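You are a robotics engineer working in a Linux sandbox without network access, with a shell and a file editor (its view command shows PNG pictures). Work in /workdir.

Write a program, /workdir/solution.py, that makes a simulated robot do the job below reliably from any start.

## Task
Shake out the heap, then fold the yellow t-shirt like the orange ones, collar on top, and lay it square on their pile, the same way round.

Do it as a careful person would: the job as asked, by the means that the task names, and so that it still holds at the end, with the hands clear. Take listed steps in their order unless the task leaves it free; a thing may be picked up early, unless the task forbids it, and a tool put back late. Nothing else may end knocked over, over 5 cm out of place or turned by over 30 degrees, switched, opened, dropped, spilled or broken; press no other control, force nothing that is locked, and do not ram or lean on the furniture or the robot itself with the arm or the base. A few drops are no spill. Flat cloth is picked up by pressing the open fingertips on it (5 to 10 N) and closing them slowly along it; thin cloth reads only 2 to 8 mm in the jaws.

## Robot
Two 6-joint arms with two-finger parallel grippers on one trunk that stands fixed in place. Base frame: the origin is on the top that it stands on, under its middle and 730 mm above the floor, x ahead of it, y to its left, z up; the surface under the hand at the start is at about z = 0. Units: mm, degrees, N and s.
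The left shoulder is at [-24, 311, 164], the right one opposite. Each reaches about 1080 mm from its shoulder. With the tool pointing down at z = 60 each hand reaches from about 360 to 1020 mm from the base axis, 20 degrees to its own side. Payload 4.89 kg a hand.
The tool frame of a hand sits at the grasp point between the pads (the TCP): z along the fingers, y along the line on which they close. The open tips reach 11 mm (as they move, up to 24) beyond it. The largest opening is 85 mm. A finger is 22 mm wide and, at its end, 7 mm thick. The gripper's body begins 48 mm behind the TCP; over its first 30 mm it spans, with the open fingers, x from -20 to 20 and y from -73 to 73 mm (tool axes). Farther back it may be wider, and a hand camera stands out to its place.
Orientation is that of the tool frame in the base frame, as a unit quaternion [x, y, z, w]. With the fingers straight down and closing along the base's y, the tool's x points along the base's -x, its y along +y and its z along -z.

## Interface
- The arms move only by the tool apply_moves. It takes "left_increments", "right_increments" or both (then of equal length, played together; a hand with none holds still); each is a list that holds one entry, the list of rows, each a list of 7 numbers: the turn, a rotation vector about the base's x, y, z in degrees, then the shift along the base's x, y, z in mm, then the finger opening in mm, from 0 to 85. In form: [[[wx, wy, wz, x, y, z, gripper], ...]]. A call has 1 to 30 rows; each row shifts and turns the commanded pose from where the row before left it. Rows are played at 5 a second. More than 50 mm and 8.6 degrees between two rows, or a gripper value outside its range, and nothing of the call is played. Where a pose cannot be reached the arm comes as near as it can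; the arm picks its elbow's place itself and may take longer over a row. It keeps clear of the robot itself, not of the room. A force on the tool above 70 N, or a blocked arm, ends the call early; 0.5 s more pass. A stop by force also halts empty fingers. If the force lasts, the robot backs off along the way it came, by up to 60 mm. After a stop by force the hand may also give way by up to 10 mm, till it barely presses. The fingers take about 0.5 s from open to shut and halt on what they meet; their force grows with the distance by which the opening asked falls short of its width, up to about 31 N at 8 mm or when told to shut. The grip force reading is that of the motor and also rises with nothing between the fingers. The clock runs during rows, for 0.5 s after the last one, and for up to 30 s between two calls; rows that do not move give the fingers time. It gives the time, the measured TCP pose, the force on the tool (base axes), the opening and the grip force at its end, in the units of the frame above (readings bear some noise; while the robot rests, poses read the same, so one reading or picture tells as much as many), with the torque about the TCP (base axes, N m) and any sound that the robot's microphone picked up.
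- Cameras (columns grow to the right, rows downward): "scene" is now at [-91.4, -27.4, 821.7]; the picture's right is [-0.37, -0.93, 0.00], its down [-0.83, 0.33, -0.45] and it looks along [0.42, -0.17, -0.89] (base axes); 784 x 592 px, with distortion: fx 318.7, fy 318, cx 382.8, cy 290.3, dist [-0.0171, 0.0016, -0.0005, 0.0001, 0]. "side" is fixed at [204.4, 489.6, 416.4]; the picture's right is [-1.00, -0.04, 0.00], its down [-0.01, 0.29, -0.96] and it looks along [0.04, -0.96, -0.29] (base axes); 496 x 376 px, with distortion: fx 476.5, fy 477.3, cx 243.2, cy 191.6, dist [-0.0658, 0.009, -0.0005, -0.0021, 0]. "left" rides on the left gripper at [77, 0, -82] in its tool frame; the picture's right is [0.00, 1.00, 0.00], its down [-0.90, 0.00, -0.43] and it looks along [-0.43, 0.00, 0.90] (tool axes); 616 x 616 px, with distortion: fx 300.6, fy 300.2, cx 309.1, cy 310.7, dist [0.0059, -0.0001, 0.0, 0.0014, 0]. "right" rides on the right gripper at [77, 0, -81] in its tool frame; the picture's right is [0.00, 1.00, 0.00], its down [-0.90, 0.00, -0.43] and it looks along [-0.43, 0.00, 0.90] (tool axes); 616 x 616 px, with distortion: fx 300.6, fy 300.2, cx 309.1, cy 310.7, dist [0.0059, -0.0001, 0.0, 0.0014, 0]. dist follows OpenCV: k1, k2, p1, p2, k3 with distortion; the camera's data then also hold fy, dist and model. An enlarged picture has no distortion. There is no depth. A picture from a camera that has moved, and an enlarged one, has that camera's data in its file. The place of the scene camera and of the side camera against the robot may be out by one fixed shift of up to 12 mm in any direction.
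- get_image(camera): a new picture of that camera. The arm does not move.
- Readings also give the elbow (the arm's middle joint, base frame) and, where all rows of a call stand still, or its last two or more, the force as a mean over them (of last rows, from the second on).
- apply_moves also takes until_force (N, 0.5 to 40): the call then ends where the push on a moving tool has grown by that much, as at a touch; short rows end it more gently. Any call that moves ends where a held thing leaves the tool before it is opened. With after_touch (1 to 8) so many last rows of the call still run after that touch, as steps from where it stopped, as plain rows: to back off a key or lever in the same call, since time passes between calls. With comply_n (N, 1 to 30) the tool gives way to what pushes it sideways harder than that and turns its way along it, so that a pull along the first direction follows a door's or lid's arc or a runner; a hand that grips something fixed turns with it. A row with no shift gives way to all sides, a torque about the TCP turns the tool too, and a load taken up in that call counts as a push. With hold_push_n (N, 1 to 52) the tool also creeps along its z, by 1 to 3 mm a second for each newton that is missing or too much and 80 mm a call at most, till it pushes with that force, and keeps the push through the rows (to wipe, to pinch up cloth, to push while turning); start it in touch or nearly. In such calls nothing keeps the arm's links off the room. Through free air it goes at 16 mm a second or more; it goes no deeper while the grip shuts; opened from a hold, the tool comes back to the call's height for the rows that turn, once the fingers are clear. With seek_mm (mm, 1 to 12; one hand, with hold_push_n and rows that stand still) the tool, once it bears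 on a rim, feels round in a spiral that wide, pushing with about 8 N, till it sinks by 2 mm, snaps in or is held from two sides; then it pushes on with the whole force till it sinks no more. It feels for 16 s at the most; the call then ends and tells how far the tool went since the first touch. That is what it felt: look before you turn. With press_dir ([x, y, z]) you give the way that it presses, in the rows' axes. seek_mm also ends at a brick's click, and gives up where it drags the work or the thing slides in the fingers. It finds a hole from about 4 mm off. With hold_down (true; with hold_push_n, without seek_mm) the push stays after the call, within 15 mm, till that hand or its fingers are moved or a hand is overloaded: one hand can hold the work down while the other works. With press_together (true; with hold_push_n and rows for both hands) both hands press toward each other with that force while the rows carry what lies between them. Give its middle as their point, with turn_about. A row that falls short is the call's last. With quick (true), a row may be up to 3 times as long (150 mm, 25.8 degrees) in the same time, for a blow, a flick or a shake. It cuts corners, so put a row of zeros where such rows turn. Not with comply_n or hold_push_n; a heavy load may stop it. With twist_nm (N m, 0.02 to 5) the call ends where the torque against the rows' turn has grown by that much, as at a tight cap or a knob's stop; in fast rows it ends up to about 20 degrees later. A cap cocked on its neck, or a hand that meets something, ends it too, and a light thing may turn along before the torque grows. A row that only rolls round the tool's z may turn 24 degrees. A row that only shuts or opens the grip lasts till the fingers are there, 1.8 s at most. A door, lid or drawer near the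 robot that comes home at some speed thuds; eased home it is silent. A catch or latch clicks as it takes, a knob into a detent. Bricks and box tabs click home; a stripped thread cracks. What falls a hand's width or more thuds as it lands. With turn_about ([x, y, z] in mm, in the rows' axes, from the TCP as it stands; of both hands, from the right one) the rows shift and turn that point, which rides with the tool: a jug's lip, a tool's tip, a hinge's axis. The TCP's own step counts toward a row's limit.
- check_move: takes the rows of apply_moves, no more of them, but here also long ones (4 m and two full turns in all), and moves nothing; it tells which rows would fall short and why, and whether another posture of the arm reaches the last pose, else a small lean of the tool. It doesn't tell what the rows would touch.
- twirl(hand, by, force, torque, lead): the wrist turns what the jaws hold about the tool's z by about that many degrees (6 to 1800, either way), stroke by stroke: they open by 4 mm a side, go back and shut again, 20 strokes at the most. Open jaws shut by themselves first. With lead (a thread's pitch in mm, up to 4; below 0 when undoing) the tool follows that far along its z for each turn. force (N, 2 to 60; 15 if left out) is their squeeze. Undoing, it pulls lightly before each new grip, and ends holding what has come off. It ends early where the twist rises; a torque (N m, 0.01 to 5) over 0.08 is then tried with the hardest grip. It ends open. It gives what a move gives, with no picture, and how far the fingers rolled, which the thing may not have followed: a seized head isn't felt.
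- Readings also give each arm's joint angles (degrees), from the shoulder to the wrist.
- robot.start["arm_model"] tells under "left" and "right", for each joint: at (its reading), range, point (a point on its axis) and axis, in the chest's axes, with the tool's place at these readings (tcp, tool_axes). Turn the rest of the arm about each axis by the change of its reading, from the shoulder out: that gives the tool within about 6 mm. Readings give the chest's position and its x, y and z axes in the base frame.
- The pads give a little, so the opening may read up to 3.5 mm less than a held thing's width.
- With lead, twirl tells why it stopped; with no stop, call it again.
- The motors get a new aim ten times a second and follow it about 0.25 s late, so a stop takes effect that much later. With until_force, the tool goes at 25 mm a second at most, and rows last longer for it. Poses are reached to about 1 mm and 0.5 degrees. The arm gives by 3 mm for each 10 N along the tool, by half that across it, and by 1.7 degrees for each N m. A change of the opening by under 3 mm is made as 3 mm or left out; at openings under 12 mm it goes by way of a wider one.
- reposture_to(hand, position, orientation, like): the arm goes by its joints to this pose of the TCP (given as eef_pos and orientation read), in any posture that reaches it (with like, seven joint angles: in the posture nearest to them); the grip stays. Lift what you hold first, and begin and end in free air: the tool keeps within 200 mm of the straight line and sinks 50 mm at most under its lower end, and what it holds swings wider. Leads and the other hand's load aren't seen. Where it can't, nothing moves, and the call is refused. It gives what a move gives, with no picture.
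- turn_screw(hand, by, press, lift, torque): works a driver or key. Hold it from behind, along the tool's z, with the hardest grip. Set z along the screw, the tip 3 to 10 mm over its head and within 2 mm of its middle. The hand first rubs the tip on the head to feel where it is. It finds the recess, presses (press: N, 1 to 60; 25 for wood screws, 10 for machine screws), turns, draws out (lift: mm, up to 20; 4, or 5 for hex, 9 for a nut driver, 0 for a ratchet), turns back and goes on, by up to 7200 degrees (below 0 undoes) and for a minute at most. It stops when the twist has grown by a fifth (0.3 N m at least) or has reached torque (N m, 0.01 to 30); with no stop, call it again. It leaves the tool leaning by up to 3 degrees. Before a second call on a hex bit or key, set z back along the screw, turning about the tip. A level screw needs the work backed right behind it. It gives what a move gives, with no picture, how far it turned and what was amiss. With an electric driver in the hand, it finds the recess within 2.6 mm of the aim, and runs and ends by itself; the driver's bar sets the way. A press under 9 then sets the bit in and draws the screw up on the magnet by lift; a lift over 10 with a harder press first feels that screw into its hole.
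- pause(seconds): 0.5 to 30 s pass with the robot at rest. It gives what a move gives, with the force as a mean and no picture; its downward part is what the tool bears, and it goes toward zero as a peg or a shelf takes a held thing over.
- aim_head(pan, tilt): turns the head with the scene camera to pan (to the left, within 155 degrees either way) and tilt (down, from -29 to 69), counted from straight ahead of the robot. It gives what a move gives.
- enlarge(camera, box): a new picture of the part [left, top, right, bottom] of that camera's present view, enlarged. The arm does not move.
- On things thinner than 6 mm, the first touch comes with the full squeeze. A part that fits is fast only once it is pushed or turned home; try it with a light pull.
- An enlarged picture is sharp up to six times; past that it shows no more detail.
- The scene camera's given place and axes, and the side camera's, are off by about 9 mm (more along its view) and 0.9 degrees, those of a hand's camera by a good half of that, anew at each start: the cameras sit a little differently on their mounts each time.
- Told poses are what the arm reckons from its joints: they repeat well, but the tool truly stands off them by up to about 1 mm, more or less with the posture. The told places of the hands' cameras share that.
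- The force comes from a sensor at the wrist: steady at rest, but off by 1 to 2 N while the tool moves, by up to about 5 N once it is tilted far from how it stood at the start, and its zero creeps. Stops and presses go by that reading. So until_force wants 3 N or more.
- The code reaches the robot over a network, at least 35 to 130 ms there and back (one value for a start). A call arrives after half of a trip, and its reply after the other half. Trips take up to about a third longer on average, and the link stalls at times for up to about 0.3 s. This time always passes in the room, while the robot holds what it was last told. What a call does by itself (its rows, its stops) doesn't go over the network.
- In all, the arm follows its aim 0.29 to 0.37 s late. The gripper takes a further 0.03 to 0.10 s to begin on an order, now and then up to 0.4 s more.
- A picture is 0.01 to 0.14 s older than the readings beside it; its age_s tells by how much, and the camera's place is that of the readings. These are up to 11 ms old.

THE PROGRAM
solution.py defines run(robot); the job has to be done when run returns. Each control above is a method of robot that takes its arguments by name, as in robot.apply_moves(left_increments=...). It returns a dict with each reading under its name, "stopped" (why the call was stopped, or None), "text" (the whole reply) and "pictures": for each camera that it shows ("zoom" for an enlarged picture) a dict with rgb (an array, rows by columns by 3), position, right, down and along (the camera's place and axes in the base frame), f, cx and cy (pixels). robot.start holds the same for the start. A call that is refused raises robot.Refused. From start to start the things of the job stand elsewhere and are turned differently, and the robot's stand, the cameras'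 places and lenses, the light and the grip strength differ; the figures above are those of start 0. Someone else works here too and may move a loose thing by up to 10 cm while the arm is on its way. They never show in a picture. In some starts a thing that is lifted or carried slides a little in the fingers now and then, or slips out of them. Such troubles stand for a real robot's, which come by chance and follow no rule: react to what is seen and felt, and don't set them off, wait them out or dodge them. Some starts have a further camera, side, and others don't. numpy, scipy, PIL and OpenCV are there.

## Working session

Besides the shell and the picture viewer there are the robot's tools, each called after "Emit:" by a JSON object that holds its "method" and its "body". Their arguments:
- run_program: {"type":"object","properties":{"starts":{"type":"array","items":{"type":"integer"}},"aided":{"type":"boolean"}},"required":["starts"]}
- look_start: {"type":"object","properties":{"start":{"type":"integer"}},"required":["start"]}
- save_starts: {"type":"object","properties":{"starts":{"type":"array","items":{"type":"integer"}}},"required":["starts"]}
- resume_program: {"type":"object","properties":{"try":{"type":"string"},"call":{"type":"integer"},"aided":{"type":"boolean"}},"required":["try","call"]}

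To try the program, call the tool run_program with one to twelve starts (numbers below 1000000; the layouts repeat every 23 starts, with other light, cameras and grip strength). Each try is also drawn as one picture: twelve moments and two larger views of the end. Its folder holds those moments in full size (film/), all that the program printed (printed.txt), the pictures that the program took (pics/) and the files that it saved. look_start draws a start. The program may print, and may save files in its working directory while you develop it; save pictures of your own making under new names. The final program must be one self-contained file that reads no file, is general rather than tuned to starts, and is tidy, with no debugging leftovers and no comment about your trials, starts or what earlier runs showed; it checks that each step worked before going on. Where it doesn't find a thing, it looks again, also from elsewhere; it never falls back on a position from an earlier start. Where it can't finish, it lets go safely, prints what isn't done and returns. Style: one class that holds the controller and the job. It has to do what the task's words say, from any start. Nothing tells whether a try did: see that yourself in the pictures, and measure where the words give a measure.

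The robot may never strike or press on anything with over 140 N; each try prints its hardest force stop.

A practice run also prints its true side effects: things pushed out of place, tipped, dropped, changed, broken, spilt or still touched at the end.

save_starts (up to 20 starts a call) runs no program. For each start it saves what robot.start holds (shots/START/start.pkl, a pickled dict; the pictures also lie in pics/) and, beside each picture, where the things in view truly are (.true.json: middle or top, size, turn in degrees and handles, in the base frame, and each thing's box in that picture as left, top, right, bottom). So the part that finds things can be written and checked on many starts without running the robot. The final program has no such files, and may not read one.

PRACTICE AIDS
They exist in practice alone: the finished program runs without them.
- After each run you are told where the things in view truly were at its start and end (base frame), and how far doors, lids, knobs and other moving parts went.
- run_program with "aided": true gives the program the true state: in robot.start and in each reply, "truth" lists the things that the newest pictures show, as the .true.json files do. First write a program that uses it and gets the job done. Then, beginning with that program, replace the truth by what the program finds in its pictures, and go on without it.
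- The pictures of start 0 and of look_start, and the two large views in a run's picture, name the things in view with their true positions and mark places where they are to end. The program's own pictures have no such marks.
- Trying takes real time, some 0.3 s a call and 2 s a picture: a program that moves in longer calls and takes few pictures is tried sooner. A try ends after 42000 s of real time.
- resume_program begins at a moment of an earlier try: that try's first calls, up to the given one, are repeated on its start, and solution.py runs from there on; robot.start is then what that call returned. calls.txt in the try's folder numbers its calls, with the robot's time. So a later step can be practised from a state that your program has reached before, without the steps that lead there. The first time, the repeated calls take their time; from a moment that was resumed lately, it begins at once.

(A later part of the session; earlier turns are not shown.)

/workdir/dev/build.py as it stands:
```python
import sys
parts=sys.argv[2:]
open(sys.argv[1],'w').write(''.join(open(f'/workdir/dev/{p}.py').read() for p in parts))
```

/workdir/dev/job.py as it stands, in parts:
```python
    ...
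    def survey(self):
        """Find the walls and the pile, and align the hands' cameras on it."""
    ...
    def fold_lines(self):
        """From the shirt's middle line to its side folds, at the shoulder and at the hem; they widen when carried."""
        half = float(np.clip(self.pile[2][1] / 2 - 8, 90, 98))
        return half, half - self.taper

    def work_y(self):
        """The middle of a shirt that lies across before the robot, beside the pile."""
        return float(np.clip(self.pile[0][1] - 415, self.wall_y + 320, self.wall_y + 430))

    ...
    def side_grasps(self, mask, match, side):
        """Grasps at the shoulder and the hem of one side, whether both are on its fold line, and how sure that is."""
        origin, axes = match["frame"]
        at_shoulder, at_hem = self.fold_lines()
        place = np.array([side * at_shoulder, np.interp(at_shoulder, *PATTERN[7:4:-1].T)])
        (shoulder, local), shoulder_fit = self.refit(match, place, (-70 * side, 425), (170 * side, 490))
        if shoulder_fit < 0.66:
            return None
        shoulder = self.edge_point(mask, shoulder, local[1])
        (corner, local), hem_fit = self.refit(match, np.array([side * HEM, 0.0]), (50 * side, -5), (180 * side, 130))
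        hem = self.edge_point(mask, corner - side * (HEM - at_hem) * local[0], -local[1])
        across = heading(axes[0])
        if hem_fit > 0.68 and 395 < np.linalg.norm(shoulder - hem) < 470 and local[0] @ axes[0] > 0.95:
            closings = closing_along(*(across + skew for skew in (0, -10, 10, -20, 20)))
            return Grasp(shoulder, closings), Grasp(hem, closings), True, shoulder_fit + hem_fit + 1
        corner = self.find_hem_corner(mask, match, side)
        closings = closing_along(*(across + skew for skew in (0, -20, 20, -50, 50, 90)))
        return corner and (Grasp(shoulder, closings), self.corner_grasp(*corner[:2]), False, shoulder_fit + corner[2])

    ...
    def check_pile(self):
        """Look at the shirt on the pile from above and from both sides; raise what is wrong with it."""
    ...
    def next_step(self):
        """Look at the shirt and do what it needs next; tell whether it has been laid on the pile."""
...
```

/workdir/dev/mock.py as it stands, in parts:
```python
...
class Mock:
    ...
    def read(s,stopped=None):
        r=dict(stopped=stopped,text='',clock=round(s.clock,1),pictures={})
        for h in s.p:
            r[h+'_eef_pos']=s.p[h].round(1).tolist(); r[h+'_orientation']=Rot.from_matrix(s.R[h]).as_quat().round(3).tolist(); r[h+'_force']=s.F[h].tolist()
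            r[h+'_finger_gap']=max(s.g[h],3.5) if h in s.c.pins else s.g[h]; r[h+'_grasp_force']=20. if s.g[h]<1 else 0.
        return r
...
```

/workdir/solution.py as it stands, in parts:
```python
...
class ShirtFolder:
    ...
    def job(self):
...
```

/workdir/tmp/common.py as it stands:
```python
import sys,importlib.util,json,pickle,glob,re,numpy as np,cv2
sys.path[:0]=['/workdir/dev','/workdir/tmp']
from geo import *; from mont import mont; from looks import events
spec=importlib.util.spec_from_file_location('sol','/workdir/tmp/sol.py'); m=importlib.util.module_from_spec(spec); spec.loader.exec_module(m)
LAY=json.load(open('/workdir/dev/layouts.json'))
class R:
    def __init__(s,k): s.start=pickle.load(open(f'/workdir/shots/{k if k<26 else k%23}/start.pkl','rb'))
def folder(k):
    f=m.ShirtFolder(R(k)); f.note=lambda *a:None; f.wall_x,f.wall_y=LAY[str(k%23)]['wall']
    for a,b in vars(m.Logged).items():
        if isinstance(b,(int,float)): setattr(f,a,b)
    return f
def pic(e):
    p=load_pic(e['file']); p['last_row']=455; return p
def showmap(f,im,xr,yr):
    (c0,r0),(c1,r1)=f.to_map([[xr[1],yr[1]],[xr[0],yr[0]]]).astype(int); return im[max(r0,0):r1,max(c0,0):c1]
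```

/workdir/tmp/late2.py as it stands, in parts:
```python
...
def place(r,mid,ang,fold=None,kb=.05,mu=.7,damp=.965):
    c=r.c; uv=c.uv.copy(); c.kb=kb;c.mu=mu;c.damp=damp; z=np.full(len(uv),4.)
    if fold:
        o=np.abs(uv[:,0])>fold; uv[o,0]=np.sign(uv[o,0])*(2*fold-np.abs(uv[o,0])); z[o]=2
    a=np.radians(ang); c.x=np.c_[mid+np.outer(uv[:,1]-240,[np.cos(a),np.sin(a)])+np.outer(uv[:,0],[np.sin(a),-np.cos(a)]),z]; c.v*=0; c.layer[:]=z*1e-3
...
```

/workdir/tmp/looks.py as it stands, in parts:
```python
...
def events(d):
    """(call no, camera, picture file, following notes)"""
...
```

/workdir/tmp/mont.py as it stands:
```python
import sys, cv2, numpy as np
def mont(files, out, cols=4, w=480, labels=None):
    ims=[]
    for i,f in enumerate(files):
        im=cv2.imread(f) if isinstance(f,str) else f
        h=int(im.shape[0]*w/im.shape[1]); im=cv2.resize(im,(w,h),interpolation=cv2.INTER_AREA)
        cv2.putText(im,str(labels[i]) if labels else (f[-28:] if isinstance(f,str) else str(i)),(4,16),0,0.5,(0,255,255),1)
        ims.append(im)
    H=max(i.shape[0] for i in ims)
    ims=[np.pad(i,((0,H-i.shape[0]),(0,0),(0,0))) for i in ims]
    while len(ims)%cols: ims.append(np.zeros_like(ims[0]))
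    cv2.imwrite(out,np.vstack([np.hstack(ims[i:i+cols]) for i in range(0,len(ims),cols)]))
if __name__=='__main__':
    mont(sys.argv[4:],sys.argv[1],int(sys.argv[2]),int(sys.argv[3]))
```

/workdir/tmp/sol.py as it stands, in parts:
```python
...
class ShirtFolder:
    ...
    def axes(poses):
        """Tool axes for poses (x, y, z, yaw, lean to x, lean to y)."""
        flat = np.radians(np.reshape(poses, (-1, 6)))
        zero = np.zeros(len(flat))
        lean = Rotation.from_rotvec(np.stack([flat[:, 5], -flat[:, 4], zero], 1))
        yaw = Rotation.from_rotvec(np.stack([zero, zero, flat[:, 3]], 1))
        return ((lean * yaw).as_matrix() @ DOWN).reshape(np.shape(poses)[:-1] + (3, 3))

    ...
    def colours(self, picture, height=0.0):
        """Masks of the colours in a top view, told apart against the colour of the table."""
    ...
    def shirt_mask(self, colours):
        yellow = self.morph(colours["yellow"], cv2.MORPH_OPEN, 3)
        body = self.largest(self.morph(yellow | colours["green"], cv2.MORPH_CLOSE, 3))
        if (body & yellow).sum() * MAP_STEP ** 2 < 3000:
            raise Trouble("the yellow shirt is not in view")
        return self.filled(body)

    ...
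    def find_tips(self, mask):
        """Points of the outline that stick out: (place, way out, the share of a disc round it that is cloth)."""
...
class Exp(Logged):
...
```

View /workdir/tmp/m1.png

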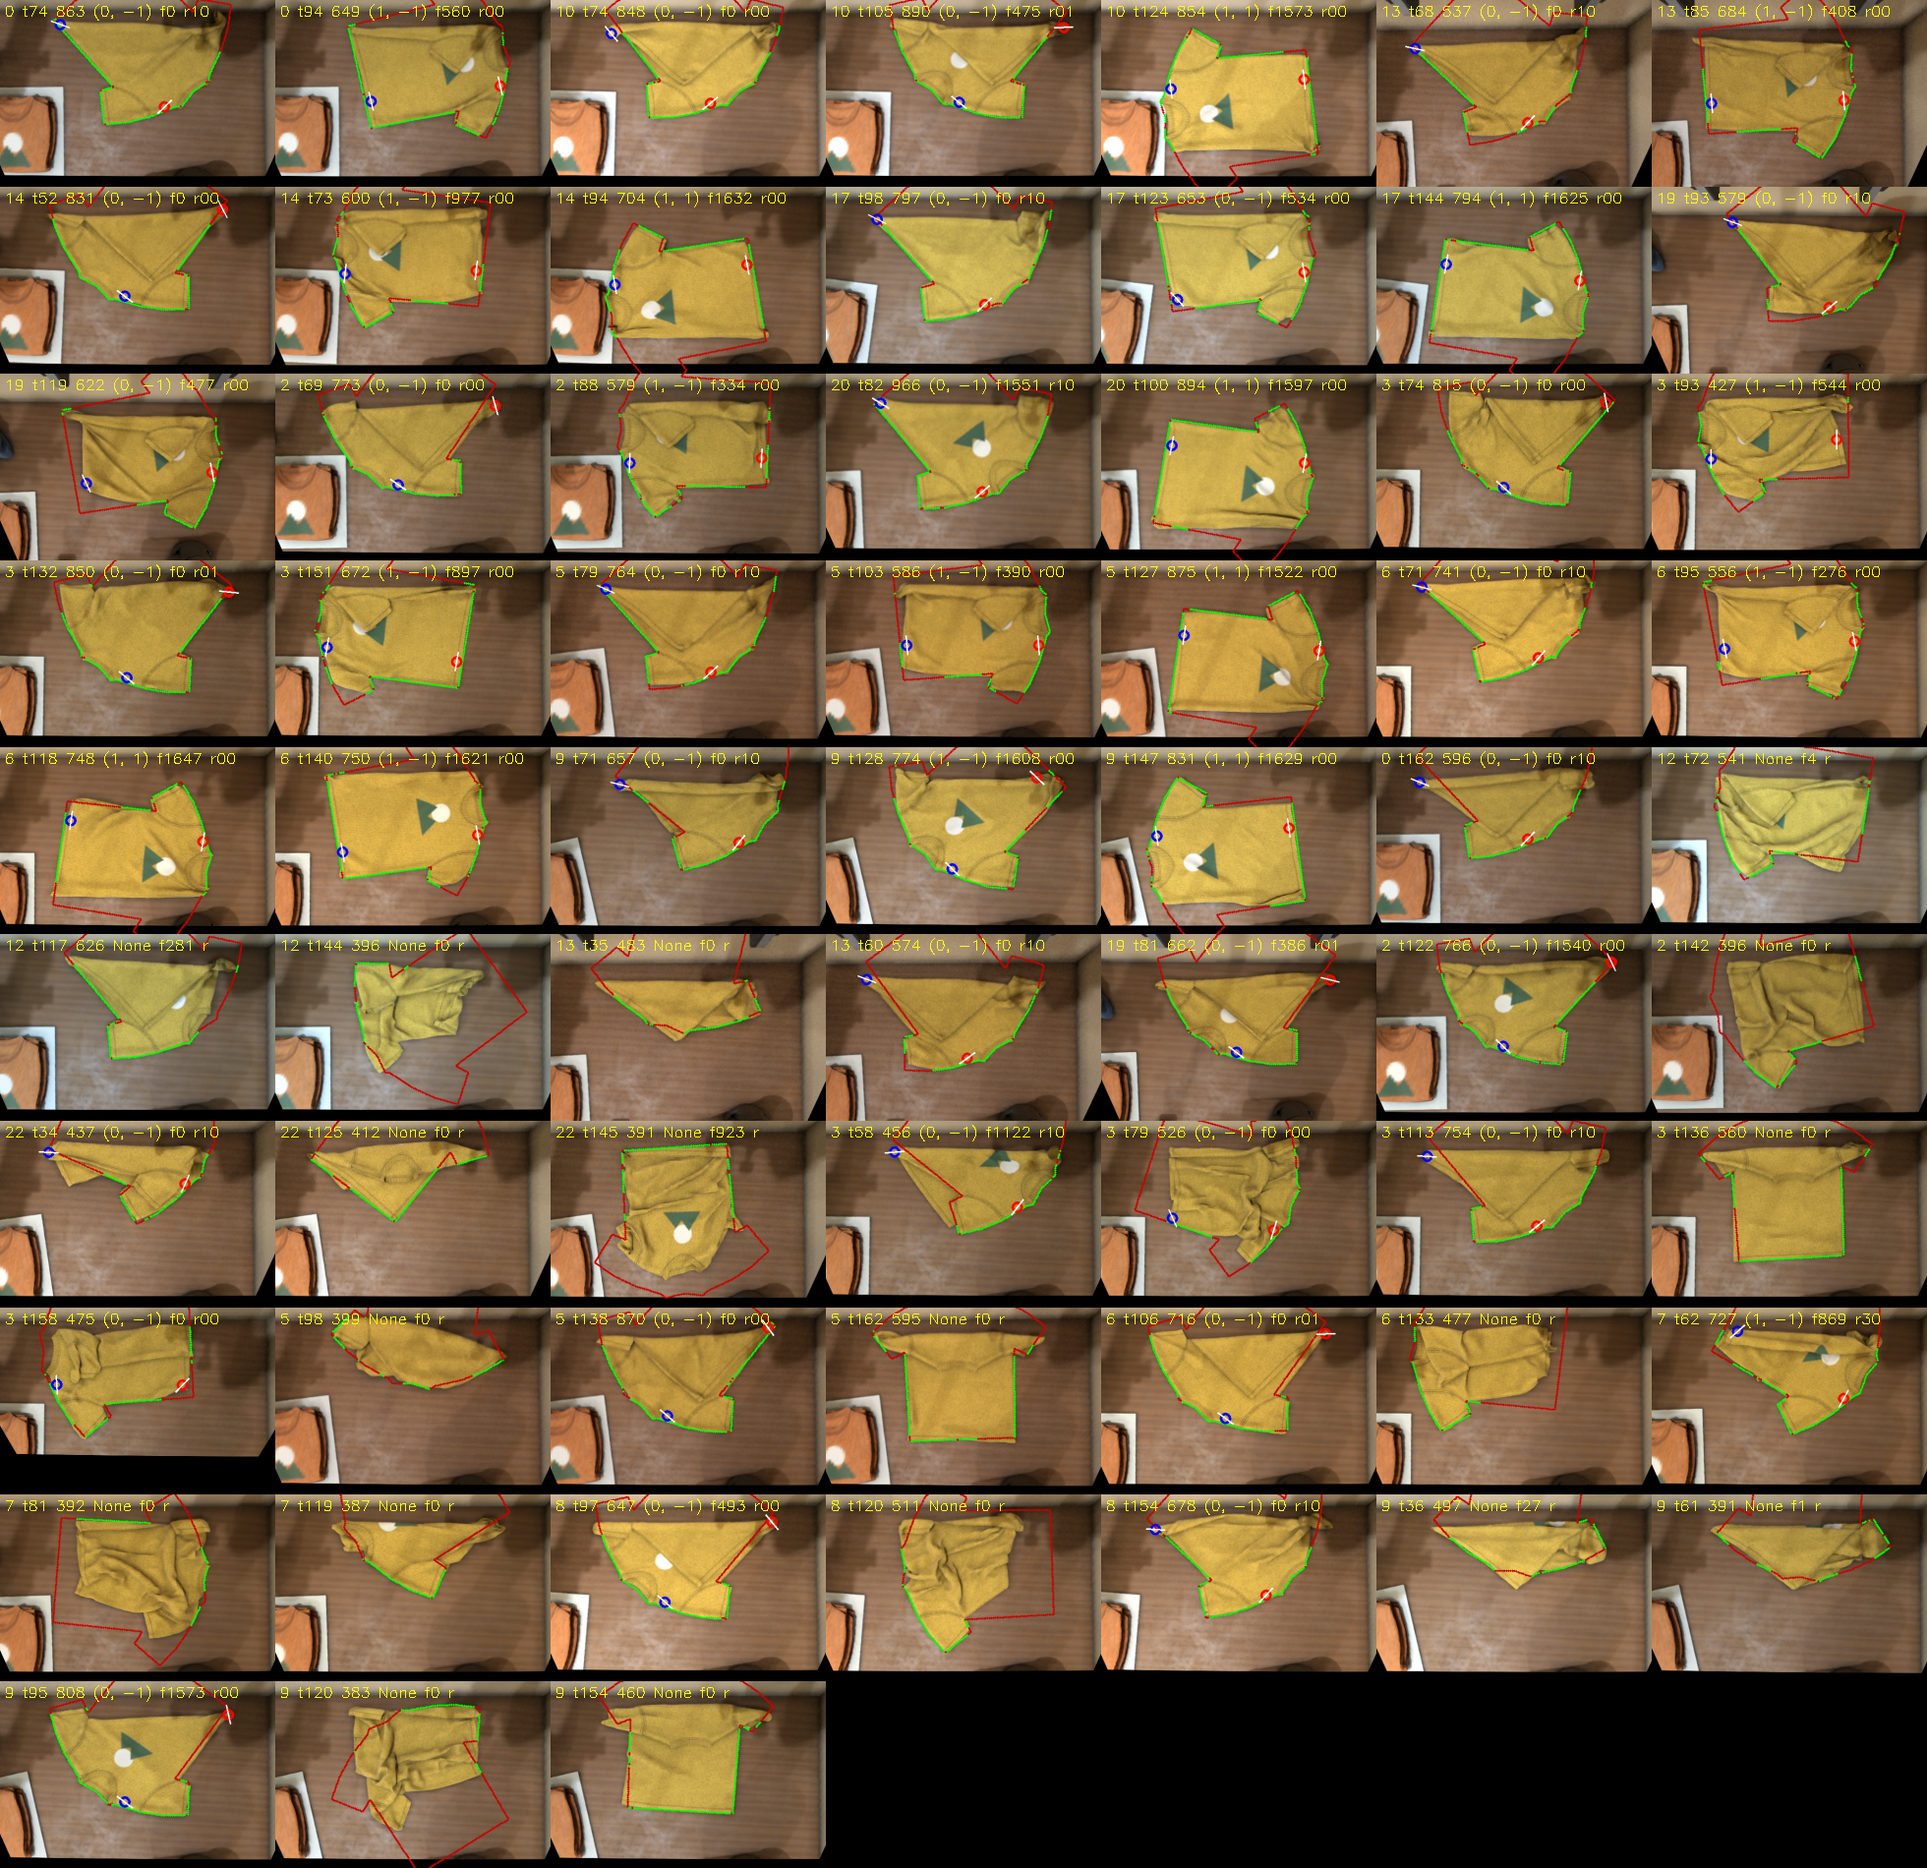

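```bash
cd /workdir; python3 - <<'EOF'
def sub(path,old,new,count=1):
    s=open(path).read(); assert old in s,(path,old[:60]); open(path,'w').write(s.replace(old,new,count))
J='dev/job.py'
sub(J,'if shoulder_fit < 0.66:','if shoulder_fit < 0.56:')
sub(J,'(50 * side, -5), (180 * side, 130))','(20 * side, -5), (180 * side, 130))')
sub(J,'''        if hem_fit > 0.68 and 395 < np.linalg.norm(shoulder - hem) < 470 and local[0] @ axes[0] > 0.95:''','''        if min(shoulder_fit, hem_fit) > 0.66 and 395 < np.linalg.norm(shoulder - hem) < 470 and abs(axes[0, 0]) > 0.9:''')
EOF
python3 dev/build.py tmp/sol.py head ctl survey match job log ids e8
cd tmp; cat > plan2.py <<'EOF'
from late2 import *
for s in sys.argv[1:]:
  for ang in (90,-90):
    r=Mock(int(s)); f=m.Exp(r); notes=[]; f.plans.clear()
    f.note=lambda *a: notes.append(' '.join(str(np.round(x,1).tolist() if isinstance(x,(np.ndarray,float,np.floating)) else x) for x in a))
    out=''
    try:
        f.survey(); half=f.fold_lines()[0]-3
        place(r,np.array([r.wx-np.clip(r.wx-415,85,130)-half,f.work_y()-12*np.sign(ang)*-1]),ang,half); f.sides_folded=True
        f.plans.clear(); done=f.next_step(); P=max(f.plans,key=lambda p:len(p['left'])); L,Rr=np.array(P['left']),np.array(P['right'])
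        line=np.degrees(np.arctan2(*(L-Rr)[:,1::-1].T)); U=np.c_[np.cos(np.radians(line)),np.sin(np.radians(line))]
        idx=[0,5,9,13,-9,-6,-4,-1]
        for h,A,sd in(('L',L,1),('R',Rr,-1)):
            out+=f"\n     {h} in {np.round(-sd*(A[idx,4:6]*U[idx]).sum(1)).astype(int).tolist()} fwd {np.round((A[idx,4]*U[idx,1]-A[idx,5]*U[idx,0])).astype(int).tolist()} skew {np.round((A[idx,3]-line[idx]+90)%180-90).astype(int).tolist()}"
        f.check_pile()
    except m.Trouble as e: notes.append('TROUBLE '+str(e))
    print(s,ang,*[n.strip()[:100].replace('np.float64','') for n in notes if n.startswith(('TROU','      tight','waist'))],out,sep=' | ',flush=True)
EOF
export OMP_NUM_THREADS=1 OPENBLAS_NUM_THREADS=1; (python3 plan2.py 0 2 6 9 20 > a.txt 2>&1 & python3 plan2.py 17 13 11 1 4 > b.txt 2>&1; wait); cat a.txt b.txt
```

```text
0 | 90 | waist 6557.6 [((0.0), 10, 50), ((-0.0), -20, 200)] | TROUBLE the motif is not on top | 
     L in [10, 14, 15, 15, 15, 14, 12, 2] fwd [0, 0, 0, 0, 0, 5, 6, 5] skew [0, 0, 0, 0, 0, 0, 0, 0]
     R in [20, 16, 22, 25, 25, 24, 25, 38] fwd [0, 20, 20, 0, 0, 5, 14, 16] skew [0, 0, 0, 0, 0, 0, 0, 0]
0 | -90 | waist 2021.4 [((-180.0), 5, 12), ((0.0), 10, 50)] | TROUBLE the motif is not on top | 
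     L in [5, 9, 10, 10, 10, 9, 5, -5] fwd [0, 8, 0, 0, 0, 5, 14, 15] skew [0, 0, 0, 0, 0, 0, 0, 0]
     R in [10, 14, 15, 15, 15, 14, 12, 20] fwd [0, 0, 0, 0, 0, 5, 14, 15] skew [0, 0, 0, 0, 0, 0, 0, 0]
2 | 90 | waist 5193.0 [((0.0), 15, 112), ((-0.0), -15, 112)] | TROUBLE the motif is not on top | 
     L in [15, 19, 20, 20, 20, 19, 17, 5] fwd [0, 0, 0, 0, 0, 5, 6, 5] skew [0, 0, 0, 0, 0, 0, 0, 0]
     R in [15, 19, 20, 20, 20, 19, 20, 33] fwd [0, 0, 0, 0, 0, 5, 14, 16] skew [0, 0, 0, 0, 0, 0, 0, 0]
2 | -90 | waist 4506.7 [((-180.0), 0, 0), ((-0.0), 10, 50)] | TROUBLE the motif is not on top | 
     L in [0, 4, 5, 5, 5, 4, 2, 0] fwd [0, 8, 0, 0, 0, 5, 14, 15] skew [0, 0, 0, 0, 0, 0, 0, 0]
     R in [10, 14, 15, 15, 15, 14, 13, 10] fwd [0, 0, 0, 0, 0, 5, 14, 15] skew [0, 0, 0, 0, 0, 0, 0, 0]
6 | 90 | waist 52553.3 [((0.0), 0, 0), ((166.0), 25, 8052)] | tight right -1 wallx 6 row 10 of 12 [476, -209, 24, 166, -24, 6, 60] | tight right -34 joint 3 row 2 of 36 [477, -209, 26, 166, -17, 40, 0] | TROUBLE no free way for the right arm | 
6 | -90 | waist 6649.9 [((-180.0), -5, 12), ((0.0), 20, 200)] | TROUBLE the motif is not on top | 
     L in [-5, -1, 0, 0, 0, -3, -20, -25] fwd [0, 0, 0, 0, 0, 5, 11, -5] skew [0, 0, 0, 0, 0, 0, 0, 0]
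     R in [20, 24, 25, 25, 25, 24, 33, 48] fwd [0, 0, 0, 0, 0, 5, 6, 5] skew [0, 0, 0, 0, 0, 0, 0, 0]
9 | 90 | waist 16797.4 [((-0.0), 10, 50), ((0.0), -20, 200)] | TROUBLE the motif is not on top | 
     L in [10, 14, 15, 15, 15, 7, -5, -12] fwd [0, 0, 0, 0, 0, 7, 16, 10] skew [0, 0, 0, 0, 0, 0, 0, 0]
     R in [20, 16, 21, 25, 25, 28, 44, 52] fwd [0, 20, 20, 0, 0, -2, 9, 13] skew [0, 0, 0, 0, 0, 0, 0, 0]
9 | -90 | waist 690.7 [((-180.0), 0, 0), ((0.0), 15, 112)] | TROUBLE the motif is not on top | 
     L in [0, 4, 5, 5, 5, 3, -7, -12] fwd [0, 0, 0, 0, 0, 3, 6, 8] skew [0, 0, 0, 0, 0, 0, 0, 0]
     R in [15, 19, 20, 20, 20, 19, 20, 25] fwd [0, 0, 0, 0, 0, 5, 14, 18] skew [0, 0, 0, 0, 0, 0, 0, 0]
20 | 90 | waist 27052.5 [((-0.0), 5, 12), ((-0.0), -20, 200)] | tight left 3 arm (4, 3) row 6 of 8 [376, -213, 20, 0, 5, 0, 60] | tight right 3 arm (3, 4) row 6 of 8 [476, -213, 23, 0, -20, 0, 60] | tight left 4 arm (4, 3) row 0 of 35 [376, -213, 2, 0, 5, 0, 0] | tight right 4 arm (3, 4) row 0 of 35 [476, -213, 2, 0, -20, 0, 0] | TROUBLE the motif is not on top | 
     L in [5, 9, 10, 10, 10, 6, -11, -16] fwd [0, 0, 0, 0, 0, -2, -2, -4] skew [0, 0, 0, 0, 0, 0, 0, 0]
     R in [20, 21, 24, 25, 25, 26, 42, 58] fwd [0, 30, 19, 0, 0, 15, 23, 18] skew [0, 0, 0, 0, 0, 0, 0, 0]
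20 | -90 | waist 2314.9 [((-180.0), -5, 12), ((0.0), 20, 200)] | TROUBLE the motif is not on top | 
     L in [-5, -1, 0, 0, 0, -1, -11, -23] fwd [0, 0, 0, 0, 0, 2, 4, 6] skew [0, 0, 0, 0, 0, 0, 0, 0]
     R in [20, 24, 25, 24, 25, 24, 25, 38] fwd [0, 0, 0, 0, 0, 5, 14, 16] skew [0, 0, 0, 0, 0, 0, 0, 0]
17 | 90 | waist 23008.4 [((0.0), 5, 12), ((0.0), -20, 325)] | tight left 3 arm (4, 3) row 5 of 7 [376, -219, 20, 0, 5, 0, 60] | tight right 3 arm (3, 4) row 5 of 7 [476, -219, 23, 0, -20, 0, 60] | tight left 4 arm (4, 3) row 0 of 33 [376, -219, 2, 0, 5, 0, 0] | tight right 4 arm (3, 4) row 0 of 33 [476, -219, 2, 0, -20, 0, 0] | TROUBLE the motif is not on top | 
     L in [5, 9, 10, 10, 10, 9, 1, -14] fwd [0, -10, 0, 0, 0, 2, 3, 3] skew [0, 0, 0, 0, 0, 0, 0, 0]
     R in [20, 16, 25, 25, 25, 25, 33, 50] fwd [0, 30, 19, 0, 0, 15, 15, 12] skew [0, 0, 0, 0, 0, 1, 4, 10]
17 | -90 | waist 2096.7 [((-180.0), 0, 0), ((0.0), 15, 112)] | TROUBLE the motif is not on top | 
     L in [0, 4, 5, 5, 5, 4, -5, -9] fwd [0, 0, 0, 0, 0, 5, 13, 4] skew [0, 0, 0, 0, 0, 0, 0, 0]
     R in [15, 19, 20, 20, 20, 19, 20, 24] fwd [0, 0, 0, 0, 0, 5, 14, 4] skew [0, 0, 0, 0, 0, 0, 0, 0]
13 | 90 | waist 43955.9 [((0.0), 0, 0), ((169.0), 25, 4924)] | tight right -3 wallx 6 row 10 of 12 [426, -187, 24, 169, -25, 5, 60] | tight right -34 joint 3 row 1 of 35 [426, -187, 14, 169, -21, 22, 0] | TROUBLE no free way for the right arm | 
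13 | -90 | waist 10361.2 [((-180.0), -5, 12), ((-0.0), 15, 112)] | TROUBLE the motif is not on top | 
     L in [-5, -1, 0, 0, 0, -8, -20, -25] fwd [0, 0, 0, 0, 0, 5, 7, 13] skew [0, 0, 0, 0, 0, 0, 0, 0]
     R in [15, 19, 20, 20, 20, 22, 35, 46] fwd [0, 0, 0, 0, 0, 5, 7, -1] skew [0, 0, 0, 0, 0, 0, 0, 0]
11 | 90 | waist 44815.6 [((-0.0), 0, 0), ((-0.0), -25, 448)] | tight left 1 arm (4, 3) row 6 of 8 [325, -271, 19, 0, 0, 0, 60] | tight right -4 wallx 6 row 6 of 8 [425, -271, 24, 0, -25, 0, 60] | tight left 2 arm (4, 3) row 0 of 36 [325, -271, 2, 0, 0, 0, 0] | tight right -4 wallx 6 row 0 of 36 [425, -271, 2, 0, -25, 0, 0] | TROUBLE the motif is not on top | 
     L in [0, 3, 5, 5, 5, -8, -24, -29] fwd [0, -10, 0, 0, 0, 16, 25, 27] skew [0, 0, 0, 0, 0, 0, 0, 0]
     R in [25, 18, 26, 30, 31, 33, 47, 47] fwd [0, 38, 24, 3, -10, -22, -23, -24] skew [0, 0, 0, 0, 0, 1, 4, 11]
11 | -90 | waist 22546.9 [((-180.0), 0, 0), ((0.0), 5, 12)] | TROUBLE the motif is not on top | 
     L in [0, 4, 5, 5, 5, -8, -20, -21] fwd [0, 0, 0, 0, 0, 13, 15, 34] skew [0, 0, 0, 0, 0, 0, 0, 0]
     R in [5, 9, 10, 10, 10, 13, 34, 37] fwd [0, -2, 0, 0, 0, -12, -5, -11] skew [0, 0, 0, 0, 0, 0, 0, 0]
1 | 90 | waist 172406.8 [((0.0), 15, 112), ((-0.0), -10, 1223)] | tight left -5 arm (3, 17) row 5 of 8 [271, -257, 113, 0, 9, -18, 60] | tight left 2 self (5, 9) row 30 of 36 [92, 266, 152, -92, 27, 3, 0] | tight right 4 wallx 6 row 7 of 36 [373, -257, 223, 0, -15, 18, 0] | TROUBLE the motif is not on top | 
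     L in [15, 7, 20, 20, 10, -4, -13, -8] fwd [0, -38, 0, 0, -5, 27, 33, 34] skew [0, 0, 0, 0, 0, 0, 0, 0]
     R in [10, 13, 15, 15, 22, 23, 29, 29] fwd [0, 20, 2, 0, -10, -25, -27, -26] skew [0, 0, 0, 0, 1, 9, 21, 26]
1 | -90 | waist 88521.8 [((-180.0), -5, 12), ((0.0), 5, 12)] | tight left -3 arm (6, 6) row 10 of 12 [371, -283, 20, -180, 5, 0, 60] | tight right -22 self (7, 0) row 11 of 12 [271, -283, 6, 0, 5, 0, 60] | tight right -22 self (7, 0) row 5 of 6 [271, -283, 6, 0, 5, 0, 60] | TROUBLE no free way for the right arm | 
4 | 90 | waist 151157.8 [((-0.0), 10, 50), ((-0.0), -15, 1054)] | tight left -5 arm (3, 17) row 5 of 8 [272, -274, 113, 0, 4, -18, 60] | tight left -2 arm (3, 17) row 4 of 36 [270, -274, 94, 0, 1, -55, 0] | TROUBLE the motif is not on top | 
     L in [10, -2, 15, 15, 7, -3, -8, 0] fwd [0, -42, -2, 0, 12, 28, 34, 35] skew [0, 0, 0, 0, 0, 0, 0, 0]
     R in [15, 10, 16, 20, 22, 29, 28, 25] fwd [0, 30, 24, 0, -18, -15, -14, -25] skew [0, 0, 0, 0, 0, 6, 19, 24]
4 | -90 | waist 76746.6 [((-180.0), 0, 0), ((-0.0), 0, 0)] | tight left -3 arm (6, 6) row 10 of 12 [372, -300, 19, -180, 0, 0, 60] | tight right -6 self (7, 0) row 11 of 12 [272, -300, 5, 0, 0, 0, 60] | tight right -6 self (7, 0) row 5 of 6 [272, -300, 5, 0, 0, 0, 60] | TROUBLE no free way for the right arm | 
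```

```bash
cd /workdir/runs; for s in 0 2 3 5 6 9 10 13 14 17 19 20; do echo -n "$s: "; grep -hE '^(trailing|match|== (shake|lay|fold|stack)|TROUBLE|span)' 010_start$s/log.txt | awk '{ if($1=="trailing") printf "T%d ", $NF; else if($1=="match") printf "m%d ", $2; else if($1=="span") printf "s%d ", $2; else if($1=="==") printf "[%s %d] ", substr($2,1,4), $3; else printf "!! " } END{print ""}'; done; cd ../tmp; python3 looks.py 010 T 0 2 3 5 6 9 10 13 14 17 19 20
```

```text
0: m226 [shak 2] T307 T412 T489 [lay_ 59] s528 m863 [lay_ 80] s443 m651 [fold 105] s453 [stac 117] 
2: m240 [shak 3] T461 T417 T534 [lay_ 53] s563 m773 [lay_ 74] s445 m579 [fold 93] s452 [stac 107] 
3: m229 [shak 3] T374 T459 T514 [lay_ 59] s574 m815 [lay_ 80] s432 m429 [shak 93] T510 [lay_ 116] s575 m851 [lay_ 138] s449 m672 
5: m235 [shak 2] T444 T473 T493 [lay_ 64] s547 m758 [lay_ 90] s448 m585 [lay_ 113] s452 m873 [fold 132] s455 [stac 146] 
6: m236 [shak 3] T417 T452 T493 [lay_ 57] s544 m737 [lay_ 82] s440 m556 [lay_ 106] s467 m748 [lay_ 125] s447 m752 
9: m241 [shak 3] T456 T444 T463 [lay_ 58] s502 m658 [lay_ 81] !! m268 [shak 91] T496 [lay_ 114] s538 m768 [lay_ 134] s459 m843 [lay_ 153] 
10: m228 [shak 2] T452 T474 T483 [lay_ 59] s537 m848 [shak 73] T495 [lay_ 91] s536 m889 [lay_ 111] s430 m854 [fold 134] s441 [stac 146] 
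13: m238 [shak 2] T452 T450 T500 [lay_ 55] s544 m539 [lay_ 73] s461 m687 [fold 91] s457 [stac 105] !! m326 
14: m238 [shak 3] T414 T522 [lay_ 38] s561 m830 [lay_ 58] s456 m601 [lay_ 80] s466 m704 [fold 104] s461 [stac 116] 
17: m227 [shak 2] T431 T381 T458 T500 [lay_ 83] s544 m797 [lay_ 108] s449 m655 [lay_ 130] s456 m802 [fold 151] 
19: m236 [shak 3] T402 T484 T453 T501 [lay_ 78] s560 m580 [lay_ 104] s441 m626 
20: m232 [shak 2] T350 T420 T450 T543 [lay_ 67] s568 m966 [lay_ 87] s438 m895 [fold 109] s450 [stac 121] 
```

View /workdir/tmp/m1.png

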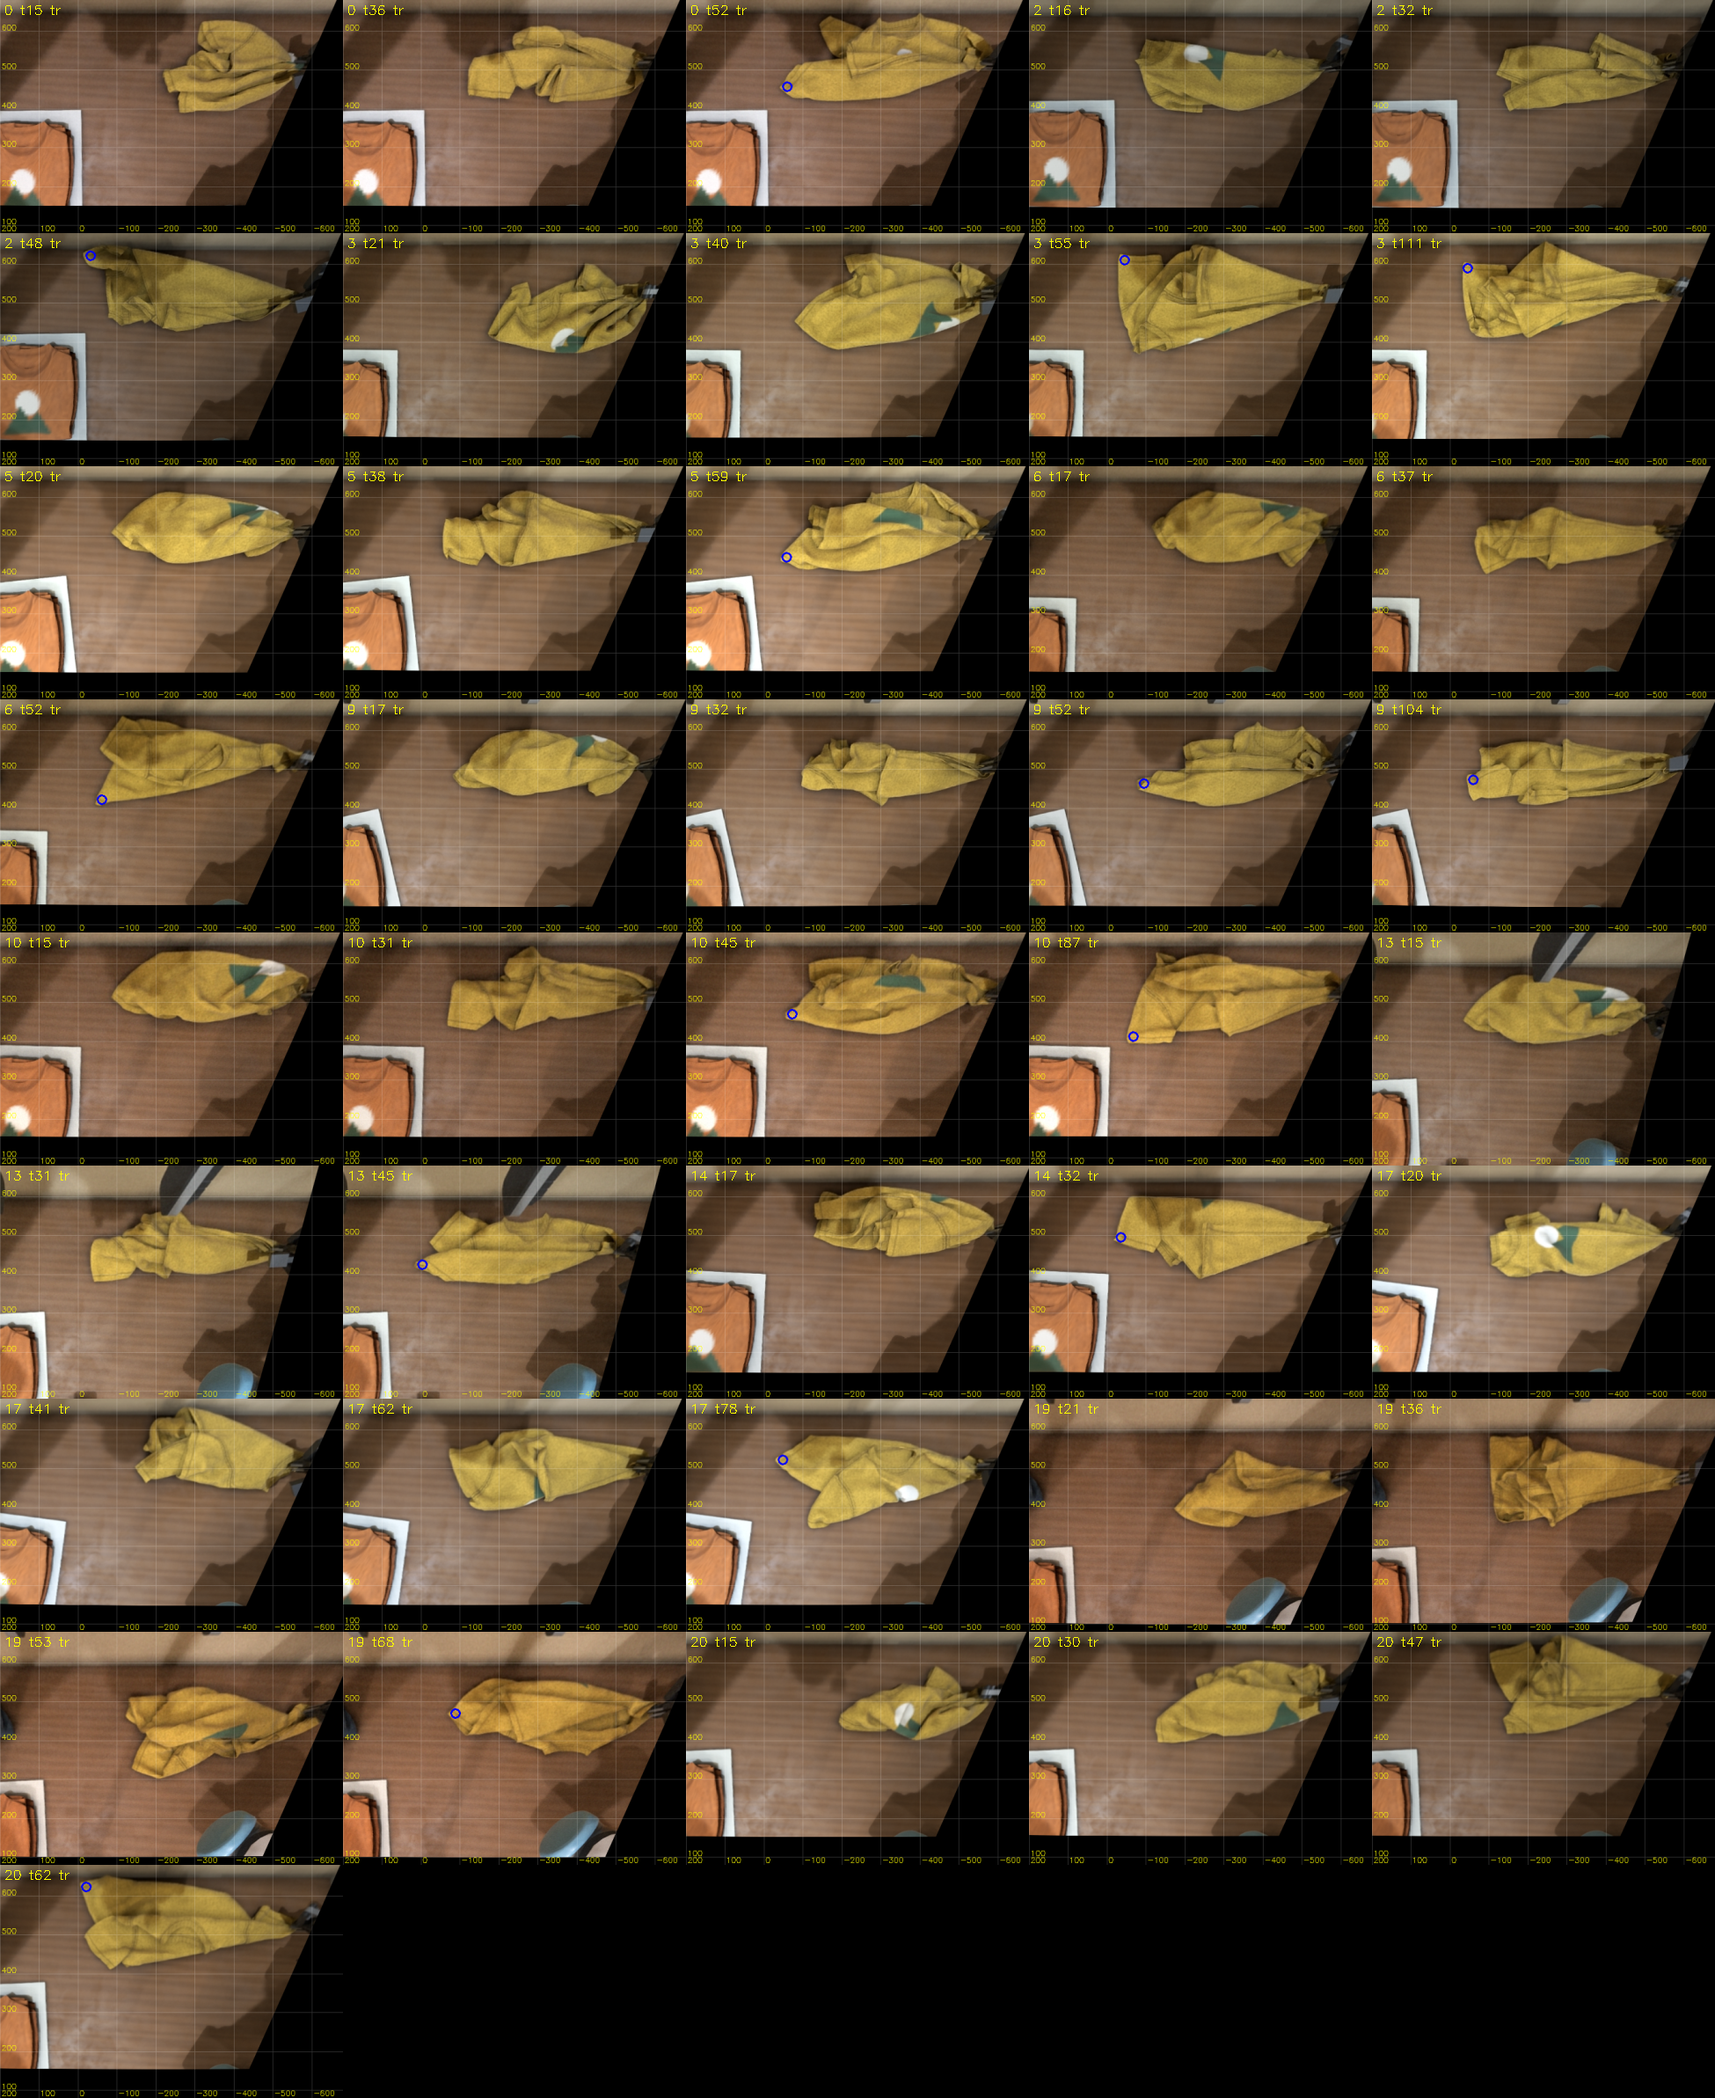

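```bash
cd /workdir/tmp; cat > tr1.py <<'EOF'
from common import *
hem={(0,36),(2,48),(3,55),(3,111),(5,38),(6,37),(9,32),(9,104),(10,31),(10,87),(13,31),(14,32),(17,62),(19,36),(20,47)}
slv={(0,52),(5,59),(6,52),(9,52),(10,45),(13,45),(17,78),(19,53),(19,68),(20,62)}
rows=[]
for s in (0,2,3,5,6,9,10,13,14,17,19,20):
    f=folder(s)
    for e in events(f'/workdir/runs/010_start{s}'):
        n=' '.join(e['notes'])
        if 'trailing' not in n: continue
        k=(s,round(e['t'])); mask=f.shirt_mask(f.colours(pic(e),6.)); here=np.array([f.wall_x-139,f.wall_y+124])
        tips=f.find_tips(mask); tip,out,fill=max(tips,key=lambda t:np.linalg.norm(t[0]-here)); L=np.linalg.norm(tip-here); d=np.linalg.norm(f.map_xy[mask]-here,axis=1)
        w=[int(((d>a)&(d<a+40)).sum()*4/40) for a in range(40,480,60)]
        rows.append(('hem' if k in hem else 'slv' if k in slv else 'oth',k,round(L),round(d.mean()/L,3),round((d<230).sum()*4/1000,1),round(float(fill),2),w))
for r in sorted(rows,key=lambda r:(r[0],r[4])): print(*r)
EOF
python3 tr1.py
```

```text
hem (6, 37) 457 0.576 19.2 0.32 [62, 83, 104, 131, 150, 103, 126, 30]
hem (19, 36) 497 0.606 19.8 0.32 [69, 88, 113, 138, 184, 201, 219, 135]
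hem (13, 31) 451 0.534 24.3 0.34 [89, 109, 124, 149, 157, 117, 109, 0]
hem (9, 32) 441 0.509 24.6 0.37 [92, 106, 119, 149, 130, 125, 72, 0]
hem (3, 111) 510 0.57 24.9 0.31 [98, 99, 139, 179, 221, 207, 189, 176]
hem (2, 48) 535 0.527 25.7 0.36 [84, 119, 142, 172, 193, 181, 199, 80]
hem (5, 38) 478 0.529 26.6 0.38 [93, 111, 137, 172, 194, 145, 118, 52]
hem (9, 104) 493 0.514 26.9 0.35 [108, 113, 130, 146, 158, 157, 132, 56]
hem (3, 55) 515 0.587 27.0 0.33 [81, 115, 157, 198, 240, 246, 242, 232]
hem (14, 32) 517 0.529 27.2 0.33 [79, 118, 152, 179, 199, 173, 143, 124]
hem (17, 62) 464 0.528 30.2 0.3 [122, 129, 151, 183, 199, 182, 143, 4]
hem (20, 47) 450 0.543 31.9 0.34 [122, 143, 185, 225, 237, 232, 87, 0]
hem (10, 31) 473 0.491 32.3 0.34 [165, 138, 150, 168, 207, 103, 128, 15]
hem (10, 87) 495 0.516 34.7 0.33 [171, 146, 169, 197, 201, 193, 210, 58]
hem (0, 36) 420 0.471 38.8 0.34 [178, 175, 188, 182, 141, 113, 39, 0]
oth (19, 21) 417 0.515 25.1 0.33 [90, 113, 134, 167, 158, 96, 12, 0]
oth (2, 16) 462 0.545 26.2 0.37 [87, 129, 139, 156, 117, 182, 163, 1]
oth (13, 15) 452 0.515 27.2 0.33 [92, 121, 155, 166, 173, 142, 73, 0]
oth (17, 20) 438 0.528 28.1 0.38 [97, 142, 142, 138, 145, 159, 89, 0]
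oth (5, 20) 450 0.509 29.1 0.32 [105, 134, 155, 177, 187, 147, 71, 0]
oth (2, 32) 419 0.522 29.7 0.32 [113, 147, 156, 142, 160, 161, 22, 0]
oth (9, 17) 453 0.487 30.1 0.36 [130, 145, 137, 161, 168, 132, 68, 0]
oth (20, 15) 350 0.45 30.6 0.37 [135, 171, 144, 100, 75, 7, 0, 0]
oth (6, 17) 420 0.494 33.8 0.37 [151, 154, 163, 183, 186, 123, 22, 0]
oth (10, 15) 450 0.49 34.7 0.35 [167, 151, 182, 192, 175, 154, 77, 0]
oth (17, 41) 388 0.512 35.2 0.35 [136, 165, 184, 189, 175, 117, 0, 0]
oth (14, 17) 408 0.501 35.8 0.33 [169, 156, 174, 172, 163, 132, 20, 0]
oth (20, 30) 420 0.469 38.8 0.33 [188, 176, 196, 183, 151, 104, 32, 0]
oth (3, 40) 460 0.484 41.0 0.34 [197, 170, 209, 231, 240, 164, 95, 0]
oth (3, 21) 375 0.461 41.6 0.34 [175, 231, 192, 158, 153, 41, 0, 0]
oth (0, 15) 316 0.508 43.4 0.33 [147, 208, 245, 192, 79, 0, 0, 0]
slv (6, 52) 498 0.575 21.9 0.26 [75, 91, 125, 154, 178, 200, 210, 64]
slv (17, 78) 506 0.548 23.6 0.3 [76, 116, 112, 166, 197, 221, 199, 52]
slv (20, 62) 544 0.568 24.3 0.31 [86, 87, 144, 174, 197, 211, 221, 222]
slv (19, 53) 467 0.573 25.3 0.33 [72, 106, 147, 169, 197, 207, 193, 5]
slv (13, 45) 501 0.513 28.1 0.26 [107, 130, 163, 161, 162, 167, 164, 34]
slv (19, 68) 516 0.508 30.0 0.33 [98, 139, 182, 186, 180, 151, 141, 92]
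slv (5, 59) 499 0.482 36.1 0.3 [113, 168, 215, 200, 181, 162, 137, 37]
slv (10, 45) 482 0.485 36.8 0.28 [147, 172, 196, 193, 198, 187, 127, 14]
slv (9, 52) 460 0.441 38.2 0.32 [157, 177, 200, 174, 172, 80, 51, 0]
slv (0, 52) 497 0.474 39.2 0.32 [163, 187, 211, 202, 189, 198, 102, 44]
```

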